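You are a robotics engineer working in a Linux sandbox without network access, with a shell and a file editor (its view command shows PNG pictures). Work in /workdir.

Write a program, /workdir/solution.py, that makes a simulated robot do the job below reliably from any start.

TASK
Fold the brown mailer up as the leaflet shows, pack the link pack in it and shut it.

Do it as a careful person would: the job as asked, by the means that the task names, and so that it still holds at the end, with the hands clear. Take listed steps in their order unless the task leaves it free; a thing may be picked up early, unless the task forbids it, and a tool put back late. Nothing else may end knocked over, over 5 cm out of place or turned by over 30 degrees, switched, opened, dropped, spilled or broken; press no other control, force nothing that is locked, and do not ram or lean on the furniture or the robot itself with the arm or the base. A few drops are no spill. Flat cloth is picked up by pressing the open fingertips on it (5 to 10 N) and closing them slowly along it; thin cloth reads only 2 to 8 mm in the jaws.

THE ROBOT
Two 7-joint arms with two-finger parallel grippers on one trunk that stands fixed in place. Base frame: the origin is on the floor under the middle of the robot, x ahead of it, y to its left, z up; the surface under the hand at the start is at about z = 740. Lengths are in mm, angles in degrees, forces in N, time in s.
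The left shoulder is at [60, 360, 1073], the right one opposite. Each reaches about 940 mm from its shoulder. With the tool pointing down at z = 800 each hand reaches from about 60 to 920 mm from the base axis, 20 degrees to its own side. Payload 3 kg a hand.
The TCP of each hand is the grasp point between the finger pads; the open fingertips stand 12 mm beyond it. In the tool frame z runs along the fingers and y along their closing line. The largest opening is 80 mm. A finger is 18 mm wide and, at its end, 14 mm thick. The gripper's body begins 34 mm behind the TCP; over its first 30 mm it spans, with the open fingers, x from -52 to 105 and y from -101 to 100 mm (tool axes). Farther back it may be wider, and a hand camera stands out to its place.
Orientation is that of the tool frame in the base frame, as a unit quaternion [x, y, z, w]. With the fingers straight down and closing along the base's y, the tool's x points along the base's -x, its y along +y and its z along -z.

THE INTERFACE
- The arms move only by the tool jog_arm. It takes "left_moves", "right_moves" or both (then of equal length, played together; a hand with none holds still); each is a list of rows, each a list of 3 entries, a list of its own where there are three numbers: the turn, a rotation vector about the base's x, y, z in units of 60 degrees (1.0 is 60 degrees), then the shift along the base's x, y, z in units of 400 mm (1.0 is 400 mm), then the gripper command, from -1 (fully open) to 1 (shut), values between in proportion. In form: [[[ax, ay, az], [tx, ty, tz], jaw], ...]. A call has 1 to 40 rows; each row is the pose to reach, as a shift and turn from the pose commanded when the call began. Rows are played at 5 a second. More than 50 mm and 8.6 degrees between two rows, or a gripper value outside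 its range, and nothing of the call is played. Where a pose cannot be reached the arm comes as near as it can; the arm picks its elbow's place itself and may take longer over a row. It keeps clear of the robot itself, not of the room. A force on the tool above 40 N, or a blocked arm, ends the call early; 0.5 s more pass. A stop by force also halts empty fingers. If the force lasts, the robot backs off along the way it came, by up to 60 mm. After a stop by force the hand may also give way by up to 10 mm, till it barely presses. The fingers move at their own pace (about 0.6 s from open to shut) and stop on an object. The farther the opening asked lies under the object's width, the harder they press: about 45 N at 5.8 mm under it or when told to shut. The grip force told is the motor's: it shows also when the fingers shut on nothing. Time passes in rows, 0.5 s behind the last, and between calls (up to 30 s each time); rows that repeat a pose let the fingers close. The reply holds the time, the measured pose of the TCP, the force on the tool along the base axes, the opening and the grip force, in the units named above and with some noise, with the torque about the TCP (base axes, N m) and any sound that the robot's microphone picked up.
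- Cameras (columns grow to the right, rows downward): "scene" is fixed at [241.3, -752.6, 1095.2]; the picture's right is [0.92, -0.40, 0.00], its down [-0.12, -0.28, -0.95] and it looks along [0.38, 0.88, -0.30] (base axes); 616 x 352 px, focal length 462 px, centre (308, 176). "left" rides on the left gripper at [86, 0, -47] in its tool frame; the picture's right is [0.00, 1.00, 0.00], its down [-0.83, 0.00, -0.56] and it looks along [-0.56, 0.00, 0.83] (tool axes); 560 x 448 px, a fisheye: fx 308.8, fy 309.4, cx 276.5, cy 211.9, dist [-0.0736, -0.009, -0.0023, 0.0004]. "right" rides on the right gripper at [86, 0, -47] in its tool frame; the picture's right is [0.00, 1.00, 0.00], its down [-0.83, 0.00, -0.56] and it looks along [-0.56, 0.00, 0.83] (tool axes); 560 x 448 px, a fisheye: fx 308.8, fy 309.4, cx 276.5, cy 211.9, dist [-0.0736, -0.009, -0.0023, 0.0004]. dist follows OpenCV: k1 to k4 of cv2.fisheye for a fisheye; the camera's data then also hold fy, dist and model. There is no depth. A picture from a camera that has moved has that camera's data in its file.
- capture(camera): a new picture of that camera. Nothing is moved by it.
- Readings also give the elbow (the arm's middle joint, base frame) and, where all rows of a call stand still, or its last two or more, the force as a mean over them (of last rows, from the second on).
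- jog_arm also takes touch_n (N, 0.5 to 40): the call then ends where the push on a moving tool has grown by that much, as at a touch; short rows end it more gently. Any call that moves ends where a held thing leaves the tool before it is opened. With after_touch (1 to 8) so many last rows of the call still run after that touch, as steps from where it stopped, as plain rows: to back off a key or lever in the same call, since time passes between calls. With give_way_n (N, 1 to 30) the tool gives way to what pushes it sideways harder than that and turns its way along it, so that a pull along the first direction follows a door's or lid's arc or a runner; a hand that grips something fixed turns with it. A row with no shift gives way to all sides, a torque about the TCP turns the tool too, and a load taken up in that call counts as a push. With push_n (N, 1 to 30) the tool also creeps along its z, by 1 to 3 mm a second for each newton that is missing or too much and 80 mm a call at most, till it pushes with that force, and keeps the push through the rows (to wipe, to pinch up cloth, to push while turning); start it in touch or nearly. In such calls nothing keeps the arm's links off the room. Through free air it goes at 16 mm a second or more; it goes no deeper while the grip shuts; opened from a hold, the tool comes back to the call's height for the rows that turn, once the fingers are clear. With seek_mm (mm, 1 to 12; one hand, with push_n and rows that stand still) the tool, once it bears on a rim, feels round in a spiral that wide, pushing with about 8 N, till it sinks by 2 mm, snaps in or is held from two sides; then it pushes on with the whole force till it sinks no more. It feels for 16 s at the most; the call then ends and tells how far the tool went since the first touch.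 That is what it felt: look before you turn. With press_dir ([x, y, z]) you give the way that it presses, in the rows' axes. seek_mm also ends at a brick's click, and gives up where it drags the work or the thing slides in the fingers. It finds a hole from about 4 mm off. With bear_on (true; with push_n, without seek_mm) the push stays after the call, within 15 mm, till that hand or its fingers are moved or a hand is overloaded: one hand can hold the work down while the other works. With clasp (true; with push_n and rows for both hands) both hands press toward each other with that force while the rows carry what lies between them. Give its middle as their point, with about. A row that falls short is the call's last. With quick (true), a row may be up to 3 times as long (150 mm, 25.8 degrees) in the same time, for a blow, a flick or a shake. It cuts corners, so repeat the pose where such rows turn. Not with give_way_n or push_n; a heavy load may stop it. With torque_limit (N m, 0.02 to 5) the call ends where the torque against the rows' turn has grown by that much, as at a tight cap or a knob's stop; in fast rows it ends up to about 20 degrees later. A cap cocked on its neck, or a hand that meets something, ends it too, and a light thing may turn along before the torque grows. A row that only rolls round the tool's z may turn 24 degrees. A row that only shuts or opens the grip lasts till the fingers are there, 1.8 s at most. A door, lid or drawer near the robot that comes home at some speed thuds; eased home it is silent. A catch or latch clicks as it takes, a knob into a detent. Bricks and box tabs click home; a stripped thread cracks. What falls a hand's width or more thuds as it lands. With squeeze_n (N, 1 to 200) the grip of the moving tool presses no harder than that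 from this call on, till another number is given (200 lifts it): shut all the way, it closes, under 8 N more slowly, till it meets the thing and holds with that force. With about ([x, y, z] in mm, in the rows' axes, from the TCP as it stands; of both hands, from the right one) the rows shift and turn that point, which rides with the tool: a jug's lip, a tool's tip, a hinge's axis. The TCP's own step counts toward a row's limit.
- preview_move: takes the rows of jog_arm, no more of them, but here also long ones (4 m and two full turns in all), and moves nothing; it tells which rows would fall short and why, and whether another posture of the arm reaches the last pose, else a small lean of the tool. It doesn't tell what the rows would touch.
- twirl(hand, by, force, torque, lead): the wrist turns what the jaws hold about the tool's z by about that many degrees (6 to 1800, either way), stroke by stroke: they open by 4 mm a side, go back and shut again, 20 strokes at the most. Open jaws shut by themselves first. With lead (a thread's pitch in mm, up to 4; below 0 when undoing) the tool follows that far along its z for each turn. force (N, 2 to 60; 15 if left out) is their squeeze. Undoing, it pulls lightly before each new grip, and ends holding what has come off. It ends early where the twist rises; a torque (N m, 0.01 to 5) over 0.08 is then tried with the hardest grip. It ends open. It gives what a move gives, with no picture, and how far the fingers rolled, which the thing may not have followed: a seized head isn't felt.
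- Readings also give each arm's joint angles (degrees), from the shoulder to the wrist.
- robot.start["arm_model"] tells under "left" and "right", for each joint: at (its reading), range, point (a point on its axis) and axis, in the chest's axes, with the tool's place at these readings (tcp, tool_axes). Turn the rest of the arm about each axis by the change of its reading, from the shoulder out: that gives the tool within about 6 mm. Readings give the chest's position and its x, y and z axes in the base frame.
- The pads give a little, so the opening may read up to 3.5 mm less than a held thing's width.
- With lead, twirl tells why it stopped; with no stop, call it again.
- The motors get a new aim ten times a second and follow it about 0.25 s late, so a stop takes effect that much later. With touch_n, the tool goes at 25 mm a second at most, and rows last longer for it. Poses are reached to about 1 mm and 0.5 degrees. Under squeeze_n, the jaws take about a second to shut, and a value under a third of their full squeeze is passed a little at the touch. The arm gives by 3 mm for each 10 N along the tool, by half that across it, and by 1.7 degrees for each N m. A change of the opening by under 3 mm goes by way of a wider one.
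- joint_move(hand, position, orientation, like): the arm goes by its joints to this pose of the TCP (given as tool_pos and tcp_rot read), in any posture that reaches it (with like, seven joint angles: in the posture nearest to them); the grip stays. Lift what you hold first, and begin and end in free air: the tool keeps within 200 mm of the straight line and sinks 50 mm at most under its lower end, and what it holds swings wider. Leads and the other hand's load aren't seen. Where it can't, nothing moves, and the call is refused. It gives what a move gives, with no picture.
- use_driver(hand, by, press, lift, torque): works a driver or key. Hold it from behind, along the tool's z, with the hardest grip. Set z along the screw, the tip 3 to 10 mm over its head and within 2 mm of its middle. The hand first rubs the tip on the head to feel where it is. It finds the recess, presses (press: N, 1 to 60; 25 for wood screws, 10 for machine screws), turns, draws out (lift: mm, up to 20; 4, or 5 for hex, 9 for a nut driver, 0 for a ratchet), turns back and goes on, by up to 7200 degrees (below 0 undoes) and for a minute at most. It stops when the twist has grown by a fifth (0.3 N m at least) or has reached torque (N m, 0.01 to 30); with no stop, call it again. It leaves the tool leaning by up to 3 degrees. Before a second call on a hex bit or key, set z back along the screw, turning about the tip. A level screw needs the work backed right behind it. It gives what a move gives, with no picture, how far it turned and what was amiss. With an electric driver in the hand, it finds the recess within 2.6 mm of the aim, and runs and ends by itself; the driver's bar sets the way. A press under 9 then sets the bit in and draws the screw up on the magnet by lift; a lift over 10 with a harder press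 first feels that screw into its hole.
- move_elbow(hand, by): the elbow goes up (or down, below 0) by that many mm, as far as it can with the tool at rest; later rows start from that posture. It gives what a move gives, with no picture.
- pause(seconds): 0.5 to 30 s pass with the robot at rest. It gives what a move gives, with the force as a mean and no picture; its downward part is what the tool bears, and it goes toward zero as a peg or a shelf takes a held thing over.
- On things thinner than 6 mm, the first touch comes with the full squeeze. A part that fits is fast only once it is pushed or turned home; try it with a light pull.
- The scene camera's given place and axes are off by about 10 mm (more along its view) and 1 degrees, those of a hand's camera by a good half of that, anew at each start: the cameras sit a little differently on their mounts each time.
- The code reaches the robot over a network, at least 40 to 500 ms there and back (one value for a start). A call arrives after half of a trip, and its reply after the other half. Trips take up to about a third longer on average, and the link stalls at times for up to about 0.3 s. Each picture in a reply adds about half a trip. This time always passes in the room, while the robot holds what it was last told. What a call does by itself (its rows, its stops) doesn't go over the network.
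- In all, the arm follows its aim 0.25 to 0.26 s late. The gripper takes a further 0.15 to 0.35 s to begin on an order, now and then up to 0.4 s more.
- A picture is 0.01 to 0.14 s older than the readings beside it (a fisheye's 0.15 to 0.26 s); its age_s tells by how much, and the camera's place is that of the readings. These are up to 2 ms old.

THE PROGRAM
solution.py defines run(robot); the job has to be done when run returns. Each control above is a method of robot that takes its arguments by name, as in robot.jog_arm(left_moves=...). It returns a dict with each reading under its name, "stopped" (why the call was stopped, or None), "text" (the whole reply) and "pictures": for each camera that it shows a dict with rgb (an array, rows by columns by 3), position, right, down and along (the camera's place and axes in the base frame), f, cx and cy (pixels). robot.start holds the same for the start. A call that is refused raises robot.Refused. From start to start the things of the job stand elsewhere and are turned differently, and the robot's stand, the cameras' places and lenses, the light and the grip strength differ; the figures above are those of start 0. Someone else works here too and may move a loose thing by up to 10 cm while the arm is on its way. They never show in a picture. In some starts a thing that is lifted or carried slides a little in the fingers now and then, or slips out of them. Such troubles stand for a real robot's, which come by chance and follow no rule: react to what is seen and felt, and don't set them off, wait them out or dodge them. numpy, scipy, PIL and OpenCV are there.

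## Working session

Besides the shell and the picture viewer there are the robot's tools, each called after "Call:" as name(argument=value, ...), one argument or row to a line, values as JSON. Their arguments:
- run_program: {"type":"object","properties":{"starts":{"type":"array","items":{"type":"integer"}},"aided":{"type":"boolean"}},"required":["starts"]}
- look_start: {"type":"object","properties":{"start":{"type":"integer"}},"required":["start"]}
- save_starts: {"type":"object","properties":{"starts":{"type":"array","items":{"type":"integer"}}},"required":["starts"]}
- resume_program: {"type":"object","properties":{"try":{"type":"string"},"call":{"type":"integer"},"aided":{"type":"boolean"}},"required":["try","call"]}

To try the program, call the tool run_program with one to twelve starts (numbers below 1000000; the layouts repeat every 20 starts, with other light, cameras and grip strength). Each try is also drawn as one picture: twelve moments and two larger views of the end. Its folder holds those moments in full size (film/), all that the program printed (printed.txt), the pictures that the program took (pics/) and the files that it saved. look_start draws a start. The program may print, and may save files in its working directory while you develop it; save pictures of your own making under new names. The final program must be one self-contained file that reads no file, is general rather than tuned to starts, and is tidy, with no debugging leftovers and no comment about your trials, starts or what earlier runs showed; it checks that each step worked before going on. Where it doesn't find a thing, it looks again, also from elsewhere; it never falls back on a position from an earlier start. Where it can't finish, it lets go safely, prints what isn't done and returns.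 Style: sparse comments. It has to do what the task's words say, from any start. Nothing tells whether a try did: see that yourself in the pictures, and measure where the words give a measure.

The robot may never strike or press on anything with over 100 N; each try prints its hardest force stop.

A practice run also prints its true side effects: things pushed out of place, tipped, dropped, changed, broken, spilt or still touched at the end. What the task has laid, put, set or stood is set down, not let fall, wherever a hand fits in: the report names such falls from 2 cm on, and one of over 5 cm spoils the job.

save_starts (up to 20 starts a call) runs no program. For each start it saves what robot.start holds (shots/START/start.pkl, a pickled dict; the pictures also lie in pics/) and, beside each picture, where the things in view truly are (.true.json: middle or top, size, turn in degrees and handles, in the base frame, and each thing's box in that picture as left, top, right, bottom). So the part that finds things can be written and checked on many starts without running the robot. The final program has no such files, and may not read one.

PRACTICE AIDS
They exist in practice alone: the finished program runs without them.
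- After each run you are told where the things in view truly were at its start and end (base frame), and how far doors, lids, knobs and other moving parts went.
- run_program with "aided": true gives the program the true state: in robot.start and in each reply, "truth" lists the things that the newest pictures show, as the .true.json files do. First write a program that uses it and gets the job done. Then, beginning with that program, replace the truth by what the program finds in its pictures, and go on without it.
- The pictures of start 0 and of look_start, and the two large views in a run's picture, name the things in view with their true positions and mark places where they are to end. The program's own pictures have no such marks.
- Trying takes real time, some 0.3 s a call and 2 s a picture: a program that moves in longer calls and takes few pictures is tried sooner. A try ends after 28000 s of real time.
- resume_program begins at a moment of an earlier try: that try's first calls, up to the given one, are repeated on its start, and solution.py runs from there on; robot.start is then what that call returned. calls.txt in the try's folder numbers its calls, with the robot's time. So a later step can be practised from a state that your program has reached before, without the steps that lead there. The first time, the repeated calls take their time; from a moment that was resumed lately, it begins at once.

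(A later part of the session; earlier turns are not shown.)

```bash
cd /workdir && sed -n 300,590p dev/job.py
```

```text
    return B.pose((-SIDE[h] * x, -3, z), -90, 0, SIDE[h] * cant, w, off=(0, SIDE[h] * w / 2, TIP))


def seat(A, B, h):
    """Squeezes the double wall shut and presses on its top until the tab clicks into its slot."""
    A.heard = ''
    for _ in range(3):
        for w in (25, 20, 15, 10.5, 3):
            A.play(h, [astride(B, h, 85, 11, w=max(w, 10))._replace(w=w)] * 3, squeeze_n=45)
        A.stay(h, 4, squeeze_n=7)
        A.stay(h, 8, push_n=26)
        if 'click' in A.heard and B.local(A.point(h))[2] > 5.2:
            A.grip(h, 14)
            A.stay(h, 8, push_n=26)
        A.sync(h)
        if 'click' in A.heard or B.local(A.point(h))[2] < 5.2:
            return True
        A.go(h, astride(B, h, 85, 11, w=10)._replace(w=3), step=3)
    return False


def roll_side(A, S, attempt, h):
    """Raises the outer wall, then the inner finger rolls the rest of the flap over the ears and down."""
    def flap(a, r):
        off = 1.5 + 9 * abs(sin(a + 50))
        return from_side(B, h, 83.3 + r * cos(a) + off * sin(a), -25, 1.5 + r * sin(a) - off * cos(a), 50)
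    g, creases = OTHER[h], (h + ' outer', h + ' top', h + ' inner')
    S.expect(dict(zip(creases, ((0, 45, 50, 65, 89), (0, 0, 45, 50, 92), (0, 0, 10, 50, 87)))))
    hold_for(A, S, h)
    B = S.frame()
    if S.state[creases[0]] < 38:
        A.fly(h, from_side(B, h, 215, -25, 16, 50, off=EDGE), flap(88, 42))
        B = S.look()
        outside, inside = (from_side(B, h, x, -25, 16, 50, off=EDGE) for x in (215, 174))
        slip_under(A, B, h, outside, inside, LIFT_FOR_SIDE)
        A.shift(g, vec(0, 0, -3))
        B = S.look(dict(zip(creases, (8, 4, 4))))
        require(S.state[creases[0]] > 3, 'the flap is not on the fingers')
        A.go(h, *[flap(a, r) for a, r in ((20, 90), (35, 85), (50, 70), (65, 50), (80, 42), (88, 42))], step=6)
        A.go(h, flap(45, 55), flap(15, 120), step=12)
        S.note(dict(zip(creases, (45, 0, 0))))
    over = [astride(B, h, x, z, 34) for x, z in ((215, 31), (202, 31), (182, 39), (164, 53), (136, 63), (105, 62), (92, 52), (86, 37))]
    down = [astride(B, h, 85.5, z, cant) for z, cant in ((34, 24), (33, 12), (30, 0), (19, 0), (11, 0))]
    A.fly(h, *over, *down, height=100)
    d = S.look().c - B.c
    A.go(h, raised(moved(over[0], d), 70), moved(over[0], d), step=15)
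    A.go(h, *[moved(q, d) for q in over], step=6)
    A.let_go(g)
    A.park(g)
    A.go(h, *[moved(q, d) for q in down], step=3, swing=3)
    seated = seat(A, S.frame(), h)
    A.let_go(h, 40, 72)
    A.shift(h, B.dir(0, -30, 0))
    inspect(A, S, h, dict(zip(creases, (89, 92, 87))))
    require(seated and S.state[creases[0]] > UPRIGHT, 'the side wall has not latched')


def on_lid(lid, a, tuck=0, d=0, out=0):
    """y and z of a point a along the lid and then d along the tuck flap, out beyond their middle plane."""
    last = lid + tuck
    return LID + a * vec(-sin(lid), cos(lid)) + d * vec(-sin(last), cos(last)) + out * vec(cos(last), sin(last))


def tipped(B, p, az, lean, tip, w, off=(0, 0, TIP)):
    """A pose whose top is tipped toward the front of the box."""
    return about(B.pose(p, az, lean, w=w, off=off), B.at(*p), B.dir(1, 0, 0), tip)


def tuck_pose(B, h, lid, tuck, w=0, d=13):
    return tipped(B, (-20 * SIDE[h], *on_lid(lid, 99.6, tuck, d)), 90 + 90 * SIDE[h], -8, lid + tuck, w)


def keep_in_place(A, S):
    """Brings the box back to where there is room for the lid and the hands."""
    B, goal = S.frame(), station(A.room, 'right')
    if np.linalg.norm(B.c - goal.c) > 25 or abs(wrap(B.yaw - goal.yaw)) > 8:
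        take_front(A, S, 'left', goal)
        A.let_go('left')
        A.shift('left', goal.dir(0, -25, 0))


def take_tuck(A, S, h, then=()):
    """Takes the tuck flap as it stands and holds the lid upright by it."""
    lid, tuck = S.state['back'] - 90 + S.state['lid'], S.state['tuck']
    B = S.frame()
    A.fly(h, tuck_pose(B, h, lid, tuck, 70, 60), tuck_pose(B, h, -1, 1), *[tuck_pose(B, h, *a) for a in then], height=225)
    B = S.look()
    A.go(h, tuck_pose(B, h, lid, tuck, 70, 60), tuck_pose(B, h, lid, tuck, 70), step=15)
    A.grip(h, 0, squeeze_n=60)
    require(1 < A.width(h) < 6, 'the tuck flap is not in the jaws')
    A.holds[h] = 'tuck flap'
    A.go(h, *[tuck_pose(B, h, *a) for a in np.linspace((lid, tuck), (-1, 1), 2 + int(abs(lid) / 5))[1:]], step=8)
    A.shift(h, vec(0, 0, -2), step=1)
    S.note({'lid': 89 - S.state['back'], 'tuck': 1})


def fold_wing(A, S, attempt, h):
    """One finger bends the wing forward, and both squeeze it against the lid."""
    def pose(x, y):
        return from_side(B, h, x, y + 30, 114, 72, 32, EDGE)
    g, wing = OTHER[h], h + ' wing'
    S.expect({wing: (0, 50, 90)})
    if A.holds[h]:
        A.let_go(h, 50, 50)
    keep_in_place(A, S)
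    A.park(h, 250 if A.cmd[h].p[2] > TABLE + 150 else 170)
    take_tuck(A, S, g)
    B = S.frame()
    A.fly(h, pose(150, 68), pose(53, 20))
    B = S.look()
    A.go(h, pose(150, 68), pose(101, 68), step=15)
    arc = [pose(72 + 29 * cos(a) + 1.5 * sin(a), 52.5 - 29 * sin(a) + 1.5 * cos(a)) for a in span(0, 80, 20)]
    A.go(h, *arc, pose(70, 22), pose(53, 20), step=5)
    A.grip(h, 8 - min(attempt, 2))
    A.stay(h)
    A.grip(h, 32)
    A.go(h, pose(80, 20), step=5)
    A.go(h, pose(150, 20), step=20)
    S.look({wing: 91})
    require(S.state[wing] > UPRIGHT, 'the wing does not stay in')


def steady_box(A, S):
    """The right hand bears on the top of the right wall."""
    if A.holds['right'] != 'box':
        def pose(x, z):
            return from_side(B, 'right', x, 0, z, 75, 60, (-9, 0, TIP))
        B = S.frame()
        A.fly('right', pose(150, 70), pose(81.5, 59))
        B = S.look()
        A.go('right', pose(150, 70), pose(81.5, 59), step=20)
        A.bear('right', 22)
        A.holds['right'] = 'box'


LID_OUTCOMES = {'lid': (0, -25, -47, 20, 45, 91), 'tuck': (0, 30, 56, 56, 50, 88)}


def open_lid(A, S, attempt):
    """Swings the lid back by its tuck flap, which creases that flap on the way."""
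    S.expect(LID_OUTCOMES)
    swing = [(a, -1.2 * a) for a in span(-5, -95, 5)] + [(a, -14 - 1.35 * a) for a in span(-90, -55, 5)]
    if not A.holds['left']:
        keep_in_place(A, S)
        A.park('left')
    steady_box(A, S)
    if not A.holds['left']:
        take_tuck(A, S, 'left', swing)
    A.go('left', *[tuck_pose(S.frame(), 'left', *a) for a in swing], step=8)
    A.let_go('left', 40, 50)
    A.park('left', 220)
    S.look({'lid': -47, 'tuck': 56})
    require(S.state['lid'] < -35 and S.state['tuck'] > 35, 'the lid does not stay back')


def packed(B, P):
    x, y, _ = B.local(P.c)
    return abs(x) < 11 and abs(y - 3) < 10 and abs(sin(P.yaw - B.yaw)) < 0.12


def pack_in(A, S, attempt):
    """Carries the pack low up to the box, and lifts it no more than over the wall."""
    def grasp(z, w=0):
        return P.pose((0, 0, z), az, w=w)

    def at_box(x, z):
        return moved(B.pose((x, 1, z + sunk), 180), -aside)
    S.expect({})
    P = S.find_pack([S.view('left')]) or A.room.pack or S.frame()
    steady_box(A, S)
    B, A.room.pack, aside, sunk = S.frame(), None, np.zeros(3), 0
    az = min((0, 180), key=lambda a: A.cost('left', [P.pose((0, 0, 16), a), at_box(-160, 28)]) + abs(wrap(P.yaw + a - 90)) / 300)
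    A.fly('left', grasp(150), grasp(16), at_box(-160, 28), at_box(0, 80), at_box(0, 19), height=150)
    inside = np.all(abs(B.local(P.c)[:2]) < (50, 35))
    planned, P = P, S.find_pack([S.view('left')], 3 * inside)
    require(P and np.linalg.norm(P.c - planned.c) < 30, 'the pack has moved')
    if packed(B, P):
        return
    az, w, A.room.pack = az + 180 * (abs(wrap(P.yaw - planned.yaw)) > 90), 58 if inside else 75, None
    A.go('left', grasp(60 if inside else 42, w), step=15)
    require(not A.go('left', grasp(16 + 3 * inside, w), step=4, touch_n=8), 'something is in the way of the fingers')
    A.grip('left', 0, squeeze_n=35)
    require(46 < A.width('left') < 56, 'the pack is not in the jaws')
    A.holds['left'] = 'pack'
    A.shift('left', vec(0, 0, 12), step=6)
    if B.local(P.c)[0] < -140:
        A.go('left', at_box(-165, 28), step=20)
        aside, sunk = S.held_pack('left', 12)
        require(np.linalg.norm(aside) < 15 and sunk < 7, 'the pack has slid in the jaws')
    A.go('left', raised(A.cmd['left'], 74 + TIP + sunk), at_box(0, 74), step=20)
    A.go('left', at_box(0, 12), step=4, touch_n=6)
    if B.local(A.point('left'))[2] > 34:
        A.go('left', at_box(0, 84), at_box(-165, 84), step=20)
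        raise Trouble('the pack does not go down into the box')
    A.let_go('left', 56, 115)
    P = S.find_pack([S.view('left')], 3)
    require(P and packed(S.look(), P), 'the pack does not lie in the middle of the box')


def shut_lid(A, S, attempt):
    """One finger leads the lid, the other bends the tuck flap in behind the front wall."""
    def behind(lid, x=52, tip=-15):
        return tipped(B, (-x, *on_lid(lid, 80, out=1.5)), 0, 62, tip, 0, (-9 if lid > tip else 9, 14, TIP))

    def vee(lid, tuck):
        tip = lid - 90 + np.degrees(np.arcsin((24 * sin(tuck) + 1.5 - 1.5 * cos(tuck)) / 50))
        return tipped(B, (-52, *on_lid(lid, 99.6, tuck, 24, 1.5)), 0, 62, tip, 50, (-9, 25, TIP))

    def flat(lid, a, tip=0):
        return tipped(B, (-52, *on_lid(lid, a, out=1.5)), 0, 62, tip, 50, (-9, -25, TIP))
    S.expect(LID_OUTCOMES)
    if S.state['lid'] > 85:
        return
    A.room.pack = None
    steady_box(A, S)
    B, first = S.frame(), min(S.state['lid'] + S.state['back'] - 106, 10)
    A.fly('left', behind(first, 130), behind(first), behind(45), vee(48, 0), vee(71, 108), flat(93, 66), height=200)
    B = S.look()
    A.go('left', behind(first, 130), behind(first), step=20)
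    A.go('left', *map(behind, span(first, 45, 8)), behind(48, tip=-42), step=10)
    A.go('left', *[vee(*a) for a in ((48, 0), (48, 30), (50, 60), (53, 85), (57, 105), (62, 112), (67, 112), (71, 108))], step=4, swing=4)
    A.go('left', flat(74, 58, 5), flat(77, 68), flat(83, 68), step=3)
    A.go('left', flat(98, 66), step=1.5, touch_n=7)
    A.shift('left', vec(0, 0, 15), step=2)
    A.park('left')
    A.holds['right'] = None
    A.park('right')
    S.look({'lid': 90, 'tuck': 88})
    require(S.state['lid'] + S.state['back'] > 175, 'the lid does not stay shut')


def withdraw(A):
    """Lets go of everything and takes both hands away."""
    for h in sorted(SIDE, key=lambda h: -A.cmd[h].p[2]):
        try:
            if A.holds[h] == 'pack' and A.width(h) > 40:
                A.shift(h, vec(0, 0, TABLE + 15 - A.cmd[h].p[2]), step=4, touch_n=6)
            if A.cmd[h].p[2] < TABLE + 200:
                A.let_go(h, min(max(A.width(h) + 8, 36), 80), 50)
        except Trouble:
            A.sync(h)
        A.holds[h] = None
    for h in sorted(SIDE, key=lambda h: -A.cmd[h].p[2]):
        A.park(h, 230)


STEPS = (('find the blank and the pack', survey),
         ('raise the front wall', raise_front),
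         ('raise the back wall', raise_back),
         ('fold the right ears in', fold_ears, 'right'),
         ('fold the left ears in', fold_ears, 'left'),
         ('roll the left side in', roll_side, 'left'),
         ('roll the right side in', roll_side, 'right'),
         ('fold the left wing', fold_wing, 'left'),
         ('fold the right wing', fold_wing, 'right'),
         ('crease the tuck flap and open the lid', open_lid),
         ('put the pack in', pack_in),
         ('shut the lid', shut_lid))


def work(A, S, step, *hand):
    """Does a step, starting over if need be; returns what was wrong at the last attempt."""
    for attempt in range(5):
        try:
            if attempt:
                withdraw(A)
                if S.state:
                    S.find(attempt - 1)
            return step(A, S, attempt, *hand)
        except Trouble as trouble:
            why = trouble
    return why


def run(robot):
    A = Arms(robot)
    S = Sight(A)
    for i, (_, *step) in enumerate(STEPS):
        why = work(A, S, *step)
        if why:
            print('Not done: %s. Reason: %s.' % (', '.join(s[0] for s in STEPS[i:]), why))
            break
    try:
        withdraw(A)
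    except Trouble as why:
        print('The hands are not clear: %s.' % why)
```

```bash
cd /workdir && cat dev/dbg.py; ./sm 053
```

```text
import pickle, sys, base64, time
RESUME = None
LOG = open('log.txt', 'w'); HIST = []; TRUTH = {}; LOOKS = []; SNAPS = {}; OFF = [0]
NJ = survey.__code__.co_firstlineno - JOBLINE
NM = {'front wall': 'front', 'back wall': 'back', 'tuck flap': 'tuck', 'lid': 'lid'}
for _h in SIDE: NM.update({_h + ' outer wall': _h + ' outer', _h + ' wall top': _h + ' top', _h + ' inner wall': _h + ' inner', _h + ' lid wing': _h + ' wing', _h + ' back ear': _h + ' back ear', _h + ' front ear': _h + ' front ear'})
def short(k): return ''.join(w[0] for w in k.split()) if ' ' in k else k[0].upper()
def log(*a):
    LOG.write(' '.join(str(np.round(x, 1).tolist()).replace(' ', '') if isinstance(x, np.ndarray) else (f'{x:.1f}' if isinstance(x, float) else str(x)) for x in a) + '\n'); LOG.flush()
def where():
    f = sys._getframe(); out = []
    while f:
        if NJ < f.f_lineno < NJ + JOBLEN and f.f_code.co_filename == where.__code__.co_filename and f.f_code.co_name not in ('work', 'run'): out.append(f'{f.f_code.co_name}:{f.f_lineno - NJ}')
        f = f.f_back
    return '<'.join(out[:2])
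def true_state():
    t = {NM[k]: v['now'] for k, v in TRUTH.items() if k in NM and 'now' in v}; m = TRUTH.get('brown mailer')
    return {**t, 'x': m['centre'][0], 'y': m['centre'][1], 'yaw': m['yaw']} if m else t
def brief(s): return ' '.join(f'{short(k)}{s[k]:.0f}' for k in PANELS if abs(s.get(k, 0)) > 1.4)
def now(): return len(HIST) - 1 + OFF[0]
class Spy:
    def __init__(s, robot):
        s.robot = robot; s.Refused = robot.Refused; s.start = {**(RESUME['start'] if RESUME else {}), **robot.start}; s.S = None; s.keep(s.start, 'start', {})
    def keep(s, r, tag, kw):
        HIST.append({**(HIST[-1] if HIST else {}), **{k: v for k, v in r.items() if k not in ('pictures', 'text')}, 'tag': tag, 'kw': kw})
        for t in r.get('truth') or []: TRUTH[t['name'].replace('brown mailer ', '')] = t
    def __getattr__(s, name):
        def f(**kw):
            try: r = getattr(s.robot, name)(**kw)
            except s.Refused as e:
                log('! REFUSED', now(), where(), str(e)[:200]); s.keep({}, 'refused', kw); raise
            s.keep(r, name, kw)
            if name != 'capture':
                h = kw.get('hand') or ('left' if 'left_moves' in kw else 'right'); B = s.S.frame() if s.S and s.S.state else Frame(0, 0, 0)
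                tip = vec(*r[h + '_tool_pos']) + Rot.from_quat(r[h + '_tcp_rot']).apply((0, 0, TIP)); m = TRUTH.get('brown mailer', {})
                log(' ', now(), name[1], where(), h[0].upper(), B.local(tip), 'F', (vec(*r[h + '_ft_force']) @ B.R).round().astype(int), 'w', r[h + '_grip_width'], '|', brief(true_state()), m.get('centre', ''), m.get('yaw', ''), *re.findall('heard:.*', r['text']))
            if r.get('stopped') and 'as was asked' not in r['stopped']: log('! STOP', now(), where(), r['stopped'][:150])
            return r
        return f
_read, _require, _view, _find_pack = Sight.read, require, Sight.view, Sight.find_pack
def require(ok, why):
    if not ok: log('! TROUBLE', now(), where(), why)
    _require(ok, why)
def slim(p): return {**p, 'rgb': cv2.imencode('.png', p['rgb'])[1]}
def cams(S): return {h: dict(c.__dict__) for h, c in S.cameras.items()}
def read(S, views, guesses):
    t0 = time.process_time(); fits = S.FITS; S.FITS = 9; st = _read(S, views, guesses); S.FITS = fits; t = true_state(); m = mismatch('card', views, st)
    LOOKS.append(dict(n=now(), at=where(), pics=[(h, slim(v.picture)) for v in views for h, c in S.cameras.items() if c is v.camera], cams=cams(S), state=S.state, options=S.options, guesses=guesses, truth=t, got=st, hands={k: v for k, v in HIST[-1].items() if 'tool_pos' in k or 'tcp_rot' in k or 'width' in k}))
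    if t: log('# look', now(), where(), f'm={m:.3f}', 'd', vec(st['x'] - t['x'], st['y'] - t['y'], wrap(st['yaw'] - t['yaw'])), ' '.join(f'{short(k)}{st[k]:.0f}/{t.get(k, 0):.0f}' for k in PANELS if k in S.options or abs(st[k] - t.get(k, 0)) > 4), f'{time.process_time() - t0:.1f}s')
    else: log('# look', now(), where(), f'm={m:.3f}', vec(st['x'], st['y'], st['yaw']), brief(st))
    return st if m < fits else None
def find_pack(S, views, z=0):
    P = _find_pack(S, views, z); t = TRUTH.get('link pack', {})
    LOOKS.append(dict(n=now(), at='pack ' + where(), pics=[(h, slim(v.picture)) for v in views for h, c in S.cameras.items() if c is v.camera], cams=cams(S), state=S.state, truth=t))
    log('# pack', now(), where(), P and vec(*P.c[:2], P.yaw), t.get('centre', ''), t.get('yaw', ''))
    return P
_held = Sight.held_pack
def held(S, h, z):
    global mismatch
    old = mismatch; seen = []
    def mismatch(*a): seen.append(old(*a)); LOOKS.append(dict(n=now(), at='pack held', pics=[(h, slim(a[1][0].picture))], cams=cams(S), state=S.state, truth=TRUTH.get('link pack', {}))); return seen[-1]
    try: r = _held(S, h, z)
    finally: mismatch = old; log('# held', now(), f'm={seen[-1]:.3f}', TRUTH.get('link pack', {}).get('centre'), S.A.place(h))
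    log('# held', now(), *r); return r
Sight.read, Sight.find_pack, Sight.held_pack = read, find_pack, held
_work, _run = work, run
def work(A, S, step, *hand):
    i = [s[1:] for s in STEPS].index((step, *hand)); A.robot.S = S; R = A.room; fr = lambda F: F and (F.c[0], F.c[1], F.yaw)
    if RESUME and i < RESUME['i']: return
    if RESUME and i == RESUME['i']:
        Z = RESUME; OFF[0] = Z['n']; R.edge, R.outboard = Z['edge'], Z['outboard']; R.leaflet, R.pack = (f and Frame(*f) for f in (Z['leaflet'], Z['pack']))
        for h, d in Z['cams'].items(): S.cameras[h] = Camera.__new__(Camera); S.cameras[h].__dict__.update(d)
        A.holds = Z['holds']; A.cmd = {h: Pose(*q) for h, q in Z['cmd'].items()}; S.note(Z['state']); S.options = Z['options']
    if i > UPTO: raise SystemExit
    SNAPS[i] = dict(i=i, n=now(), start={k: A.robot.start[k] for k in ('arm_model', 'chest position', 'chest axes')}, edge=R.edge, outboard=dict(R.outboard), leaflet=fr(R.leaflet), pack=fr(R.pack), cams=cams(S), holds=dict(A.holds), cmd={h: tuple(q) for h, q in A.cmd.items()}, state=S.state, options=S.options)
    log('==', i, STEPS[i][0], 'call', now(), 't', A.r.get('time'), brief(true_state()))
    why = _work(A, S, step, *hand)
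    if why: log('! GAVE UP', why)
    return why
def run(robot):
    try: _run(Spy(robot))
    except SystemExit: pass
    finally:
        log('== end', now(), HIST[-1].get('time'), brief(true_state()))
        for n, o in (('hist', HIST), ('looks', LOOKS), ('snaps', SNAPS)): pickle.dump(o, open(n + '.pkl', 'wb'))
## 053_start1
== end 356 753.9 F85 B92 L91 T88
## 053_start2
! STOP 38 prise:65<raise_front:113 row 3 (left hand): 40 N 
! TROUBLE 82 raise_front:116 the front wall slipped off the finger
== end 431 917.1 F85 B92 L91 T88
## 053_start4
! STOP 31 prise:65<raise_front:113 row 7 (right hand): 40 N 
! STOP 32 withdraw:538 row 1 (right hand): 40 N 
! STOP 307 fold_wing:413 row 1 (left hand): the held thing left the tool
== end 387 729.3 F85 B92 L91 T88
## 053_start7
== end 355 706.4 F85 B92 L91 T88
## 053_start8
== end 354 714.1 F85 B92 L91 T88
## 053_start11
== end 361 763.3 F85 B92 L91 T88
## 053_start14
! TROUBLE 275 fold_wing:419 the wing does not stay in
! STOP 303 fold_wing:413 row 1 (left hand): the held thing left the tool
! TROUBLE 334 fold_wing:419 the wing does not stay in
== end 417 758.4 F85 B92 L91 T88 rw96
## 053_start17
! TROUBLE 4 survey:13 the blank is not to be made out
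! STOP 275 fold_wing:413 row 1 (left hand): the held thing left the tool
== end 355 720.0 F84 B92 L91 T88
```

```bash
cd /workdir && ./lr 053_start14 255 345
```

```text
255 take_tuck:385<406 R [229,0.6,217] F [0,0,0] w 40.4 | F87 B86 [430,-75] -90
256 take_tuck:385<406 R [66.1,139.5,455.4] F [0,-1,0] w 40.4 | F87 B86 [430,-75] -90
257 take_tuck:385<406 R [19.9,60.5,213.1] F [0,0,-1] w 40.4 | F87 B86 [430,-75] -90
# look 259 take_tuck:386<406 m=0.003 d [0.9,1.6,0.1] lw0/-0 0.3s
260 take_tuck:387<406 R [20,58.2,161.6] F [1,0,-1] w 70.6 | F87 B86 [430,-75] -90
261 take_tuck:388<406 R [20.1,58.2,161.1] F [0,1,-1] w 2.7 | F87 B86 [429,-75] -90
262 take_tuck:391<406 R [20.3,53.7,161.9] F [0,1,0] w 2.7 | F87 B86 L2 [428,-75] -90
263 take_tuck:392<406 R [20.2,54,161.2] F [1,0,3] w 2.7 | F87 B86 L2 [428,-75] -90
264 fold_wing:408 L [-153.3,98.3,126.4] F [0,0,0] w 35.7 | F87 B86 L3 [428,-75] -90
# look 266 fold_wing:409 m=0.006 d [-0.5,1.3,0.3] lw0/-0 0.4s
267 fold_wing:410 L [-102.8,98,105.5] F [0,0,0] w 31.7 | F87 B86 L3 [428,-75] -90
268 fold_wing:412 L [-56.3,50.1,106] F [-3,0,0] w 31.7 | F87 B86 L2 lw131 [427,-75] -90
269 fold_wing:413 L [-56.4,51,105] F [-1,1,0] w 8.8 | F87 B86 T2 lw161 [424,-75] -89
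270 fold_wing:414 L [-56.4,51.1,105] F [-2,2,0] w 8.8 | F87 B86 T2 lw161 [424,-75] -89
271 fold_wing:415 L [-55.5,50.3,105.3] F [0,-1,0] w 31.8 | F87 B86 T3 lw134 [425,-75] -90
272 fold_wing:416 L [-81.8,50,105.6] F [0,0,0] w 31.4 | F87 B86 T3 lw88 [425,-75] -90
273 fold_wing:417 L [-152.6,50.6,106.3] F [0,0,0] w 31.4 | F87 B86 T3 lw88 [425,-75] -90
# look 275 fold_wing:418 m=0.008 d [0.1,1.4,1] lw79/88 2.2s
! TROUBLE 275 fold_wing:419 the wing does not stay in
276 withdraw:538 R [21,58.9,159.8] F [0,0,0] w 35.9 | F87 B86 lw88 [425,-75] -90
277 withdraw:538 R [28.1,59.3,209.5] F [-1,-1,0] w 35.9 | F87 B86 lw88 [425,-75] -90
278 withdraw:538 L [-151.6,54.9,106.2] F [0,-1,0] w 39.8 | F87 B86 lw88 [425,-75] -90
279 withdraw:538 L [-198.8,56.2,120.8] F [0,0,0] w 39.8 | F87 B86 lw88 [425,-75] -90
280 withdraw:543 R [28.1,59.1,218.2] F [0,0,1] w 35.9 | F87 B86 lw88 [425,-75] -90
281 withdraw:543 R [201,105,423.2] F [0,0,0] w 35.9 | F87 B86 lw88 [425,-75] -90
282 withdraw:543 R [296.5,6.5,277.8] F [0,0,0] w 35.9 | F87 B86 lw88 [425,-75] -90
283 withdraw:543 L [-200.2,53.6,225.3] F [0,0,0] w 39.8 | F87 B86 lw88 [425,-75] -90
284 withdraw:543 L [-383.6,18.5,278.3] F [0,0,1] w 39.8 | F87 B86 lw88 [425,-75] -90
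285  L [-283.1,15.3,359.4] F [0,1,0] w 39.8 | F87 B86 lw88 [425,-75] -90
286  R [136.7,8.5,358.3] F [0,0,0] w 35.9 | F87 B86 lw88 [425,-75] -90
# look 288  m=0.009 d [1.1,1.6,0.3] lw79/88 1.0s
# pack 288  [500.5,266.1,-109.5] [501,265,755] 70
289 fold_wing:405 L [-383.5,13,278.4] F [0,-1,0] w 39.8 | F87 B86 lw88 [425,-75] -90
290 take_tuck:385<406 R [66.3,95.9,439.7] F [0,0,0] w 35.9 | F87 B86 lw88 [425,-75] -90
291 take_tuck:385<406 R [19.5,56.1,212.3] F [1,0,0] w 35.9 | F87 B86 lw88 [425,-75] -90
# look 293 take_tuck:386<406 m=0.003 d [1.4,1.3,0.4] lw87/88 0.9s
294 take_tuck:387<406 R [20.5,53.8,162.3] F [0,0,1] w 69.6 | F87 B86 lw88 [425,-75] -90
295 take_tuck:388<406 R [20.9,54,162.1] F [0,0,-1] w 2.7 | F87 B86 L2 lw88 [424,-75] -90
296 take_tuck:391<406 R [21.2,52.6,162.1] F [-1,0,0] w 2.7 | F87 B86 L2 lw88 [423,-75] -90
297 take_tuck:392<406 R [21.5,53.8,161.4] F [0,1,2] w 2.7 | F87 B86 L2 lw88 [423,-76] -90
298 fold_wing:408 L [-152.6,98,126.4] F [-1,0,0] w 39.8 | F87 B86 L2 lw88 [423,-75] -90
# look 300 fold_wing:409 m=0.006 d [-0.7,0.5,0.7] lw87/88 0.9s
301 fold_wing:410 L [-102.9,98.9,104.6] F [1,1,-1] w 31.6 | F87 B86 L2 lw88 [423,-75] -90
302 fold_wing:412 L [-55.8,50.3,105.3] F [-1,0,-1] w 31.6 | F87 B86 L2 lw132 [423,-76] -90
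303 fold_wing:413 L [-56.2,51.3,105.2] F [0,-1,0] w 8.4 | F87 B87 T2 lw163 [420,-76] -89
! STOP 303 fold_wing:413 row 1 (left hand): the held thing left the tool
304 fold_wing:414 L [-56.5,51.5,105.1] F [0,1,1] w 6.8 | F87 B87 T2 lw166 [420,-76] -89
305 fold_wing:415 L [-56.6,51.3,105.1] F [-1,0,-1] w 32.2 | F87 B87 T2 lw135 [421,-76] -89
306 fold_wing:416 L [-83,50,104.9] F [0,1,0] w 32.1 | F87 B87 L2 lw94 [421,-76] -89
307 fold_wing:417 L [-153,50.4,105.3] F [0,0,-1] w 32.1 | F87 B87 L2 lw94 [421,-76] -89
# look 309 fold_wing:418 m=0.005 d [0.8,1.2,0.8] lw91/94 0.4s
310 fold_wing:403 R [21.1,56.5,161.1] F [-1,0,0] w 50.4 | F87 B87 lw94 [422,-76] -89
311 fold_wing:403 R [27.9,56.5,210.6] F [0,1,0] w 50.4 | F87 B87 lw94 [422,-76] -89
312 fold_wing:405 R [28.3,55.6,238.7] F [0,1,0] w 50.4 | F87 B87 lw94 [422,-76] -89
313 fold_wing:405 R [295.9,5.4,277.4] F [1,1,-1] w 50.4 | F87 B87 lw94 [422,-76] -89
314 take_tuck:385<406 L [-151.6,53.5,220.6] F [-1,0,1] w 32.1 | F87 B87 lw94 [422,-76] -89
315 take_tuck:385<406 L [-24.2,110.6,476.9] F [0,-1,0] w 32.1 | F87 B87 lw94 [422,-76] -89
316 take_tuck:385<406 L [-20.5,55,212.8] F [-1,0,0] w 32.1 | F87 B87 lw94 [422,-76] -89
# look 318 take_tuck:386<406 m=0.012 d [0.4,2,-0.5] rw0/0 0.9s
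319 take_tuck:387<406 L [-19.9,53.5,162.4] F [0,0,0] w 70.1 | F87 B87 lw94 [422,-76] -89
320 take_tuck:388<406 L [-20,53.6,162.5] F [0,0,-1] w 2.5 | F87 B87 L2 lw94 [421,-76] -89
321 take_tuck:391<406 L [-20.4,52.8,162.7] F [-1,1,0] w 2.5 | F87 B87 L2 lw94 [420,-75] -89
322 take_tuck:392<406 L [-20.4,53.1,161.8] F [-1,-1,4] w 2.5 | F87 B87 L2 lw94 [420,-75] -89
323 fold_wing:408 R [152.8,97.7,126.2] F [1,0,0] w 50.4 | F87 B87 L2 lw94 [420,-75] -89
# look 325 fold_wing:409 m=0.014 d [0,-0.5,-0.3] rw0/0 2.2s
326 fold_wing:410 R [103.9,98.6,105.3] F [1,0,0] w 32 | F87 B87 L2 lw94 [420,-75] -89
327 fold_wing:412 R [56.1,50,105.8] F [1,-1,-1] w 32.1 | F87 B87 L2 lw94 rw133 [419,-75] -90
328 fold_wing:413 R [56.1,51,106] F [3,0,0] w 8.6 | F87 B87 T2 lw94 rw162 [417,-75] -90
329 fold_wing:414 R [56.1,50.9,106] F [2,0,0] w 8.6 | F87 B87 T2 lw94 rw162 [417,-75] -90
330 fold_wing:415 R [56.2,50.6,106.1] F [1,-1,-1] w 31.7 | F87 B87 T2 lw94 rw136 [417,-75] -90
331 fold_wing:416 R [82.8,50.3,105.5] F [0,1,0] w 31.6 | F87 B87 T2 lw94 rw91 [417,-75] -89
332 fold_wing:417 R [153.7,50.4,106.3] F [0,0,1] w 31.6 | F87 B87 T2 lw94 rw90 [417,-75] -89
# look 334 fold_wing:418 m=0.010 d [0.7,0.1,-0.5] rw82/90 2.2s
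! TROUBLE 334 fold_wing:419 the wing does not stay in
335 withdraw:538 L [-21.4,57.6,161.7] F [0,-1,0] w 35.4 | F87 B87 T2 lw94 rw90 [417,-75] -89
336 withdraw:538 L [-27.3,56.8,209.6] F [0,1,0] w 35.4 | F87 B87 T2 lw94 rw90 [417,-75] -89
337 withdraw:538 R [153.8,53.3,106.3] F [0,0,0] w 39.6 | F87 B87 T2 lw94 rw90 [417,-75] -89
338 withdraw:538 R [200.7,53,120.4] F [1,-1,0] w 39.6 | F87 B87 T2 lw94 rw90 [417,-75] -89
339 withdraw:543 L [-26.9,57.7,217.4] F [0,1,1] w 35.4 | F87 B87 T2 lw94 rw90 [417,-75] -89
340 withdraw:543 L [-254.6,134,409.7] F [1,0,0] w 35.4 | F87 B87 T2 lw94 rw90 [417,-75] -89
341 withdraw:543 L [-384.9,23.1,278] F [0,0,-1] w 35.4 | F87 B87 T2 lw94 rw90 [417,-75] -89
342 withdraw:543 R [202,53,226.7] F [0,0,-1] w 39.6 | F87 B87 T2 lw94 rw90 [417,-75] -89
343 withdraw:543 R [295.3,15.9,277.6] F [-1,-1,0] w 39.6 | F87 B87 T2 lw94 rw90 [417,-75] -89
344  L [-285.3,20.4,358.2] F [0,0,0] w 35.4 | F87 B87 T2 lw94 rw90 [417,-75] -89
345  R [135.2,17,358.3] F [-1,0,0] w 39.6 | F87 B87 T2 lw94 rw90 [417,-75] -89
```

```bash
cd /workdir && grep -h 'look.*fold_wing:41[78]' runs/05[23]_*/log.txt | awk '{print $5,$8}' | tr '\n' ';'; echo; for k in raise_front raise_back fold_ears roll_side open_lid shut_lid; do echo $k; for d in runs/05[23]_*; do grep -h "look.*$k" $d/log.txt | tail -1 | cut -d' ' -f5,8- ; done | tr '\n' ';' ; echo; done
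```

```text
m=0.008 lw91/92;m=0.009 rw91/91;m=0.008 lw91/92;m=0.017 rw91/92;m=0.008 lw79/88;m=0.005 lw91/94;m=0.010 rw82/90;m=0.012 rw91/96;m=0.014 lw91/91;m=0.009 rw91/88;m=0.007 lw91/88;m=0.015 rw91/91;m=0.006 lw91/91;m=0.007 rw91/92;m=0.012 lw91/89;m=0.009 rw91/90;m=0.011 lw91/89;m=0.012 rw91/90;
raise_front
m=0.009 F92/90 0.7s;m=0.004 F90/92 0.6s;m=0.003 F90/90 1.0s;m=0.057 F29/29 0.7s;m=0.004 F88/88 0.3s;m=0.004 F90/90 0.4s;m=0.011 F89/88 0.6s;m=0.005 F88/89 0.4s;m=0.004 F87/89 0.3s;m=0.006 F89/89 0.6s;m=0.004 F88/89 lfe-28/-33 rfe-28/-33 0.3s;m=0.006 F89/89 0.6s;
raise_back
m=0.005 B88/90 L2/-0 1.2s;m=0.005 B89/91 L2/-0 1.2s;m=0.003 B87/89 L1/-0 1.0s;m=0.004 B89/90 L1/-0 0.4s;m=0.005 B89/90 L1/-0 0.4s;m=0.008 B88/88 L1/-0 0.8s;m=0.008 B88/88 L-0/1 0.8s;m=0.006 B88/89 L1/-0 0.5s;m=0.006 B89/89 L1/1 0.5s;m=0.006 B88/88 L1/1 lfe-28/-33 rfe-28/-33 0.4s;m=0.006 B88/90 L2/-0 0.4s;
fold_ears
m=0.009 lbe92/95 lfe92/92 rbe100/95 1.1s;m=0.009 lbe92/95 lfe92/92 rbe103/96 1.0s;m=0.007 lbe92/94 lfe92/93 rfe95/88 0.9s;m=0.006 lbe92/96 lfe92/91 0.4s;m=0.015 lbe92/96 lfe92/89 2.9s;m=0.006 lbe92/92 lfe92/91 0.3s;m=0.012 lbe92/93 lfe92/91 1.0s;m=0.008 lbe92/95 lfe92/89 1.1s;m=0.006 lbe92/94 lfe92/90 0.5s;m=0.015 lbe92/91 lfe92/93 3.0s;m=0.005 lbe92/95 lfe92/90 0.4s;
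roll_side
m=0.003 rbe99/89 ro89/89 rt92/91 ri87/88 1.6s;m=0.007 lo94/89 lt89/81 li87/98 rbe104/89 ro88/89 rt92/91 ri87/88 1.6s;m=0.007 rbe95/89 rfe95/89 ro105/89 rt92/91 ri87/88 1.4s;m=0.004 ro89/89 rt92/91 ri87/88 0.4s;m=0.006 ro89/89 rt92/91 ri87/88 1.0s;m=0.011 ro89/89 rt92/91 ri87/88 1.0s;m=0.004 ro89/89 rt92/91 ri87/88 0.4s;m=0.003 ro89/89 rt92/91 ri87/88 0.4s;m=0.009 ro89/89 rt92/91 ri87/88 1.0s;m=0.004 ro89/89 rt92/92 ri87/87 0.3s;m=0.004 ro89/89 rt92/91 ri87/88 0.4s;
open_lid
m=0.001 L-43/-45 T56/55 rbe99/89 rw89/94 1.7s;m=0.017 L-41/-46 T56/55 lt88/81 li87/98 rbe104/90 1.4s;m=0.020 L-43/-47 T36/56 rbe94/90 1.9s;m=0.003 L-44/-46 T56/55 0.4s;m=0.002 L-45/-45 T56/55 0.5s;m=0.005 L-45/-46 T56/55 rw91/96 0.4s;m=0.008 L-45/-44 T56/55 0.9s;m=0.002 L-45/-46 T56/55 0.4s;m=0.002 L-45/-46 T56/55 0.4s;m=0.006 L-45/-46 T56/54 0.8s;m=0.005 L-46/-44 T56/55 0.4s;
shut_lid
m=0.002 L90/91 T88/88 lw96/90 rbe99/89 rw90/94 1.7s;m=0.001 L90/91 T88/88 lt89/81 li87/98 rbe104/89 rt91/95 1.2s;m=0.002 F91/85 L91/91 T88/88 lw95/89 rbe94/89 rfe94/89 1.8s;m=0.004 L90/91 T88/88 0.3s;m=0.003 L90/91 T88/88 0.4s;m=0.007 L90/91 T88/88 rw91/96 0.8s;m=0.005 L90/91 T88/88 0.4s;m=0.003 L90/91 T88/88 0.3s;m=0.004 L90/91 T88/88 0.4s;m=0.002 L90/91 T88/88 0.4s;m=0.002 L90/91 T88/88 0.3s;
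```

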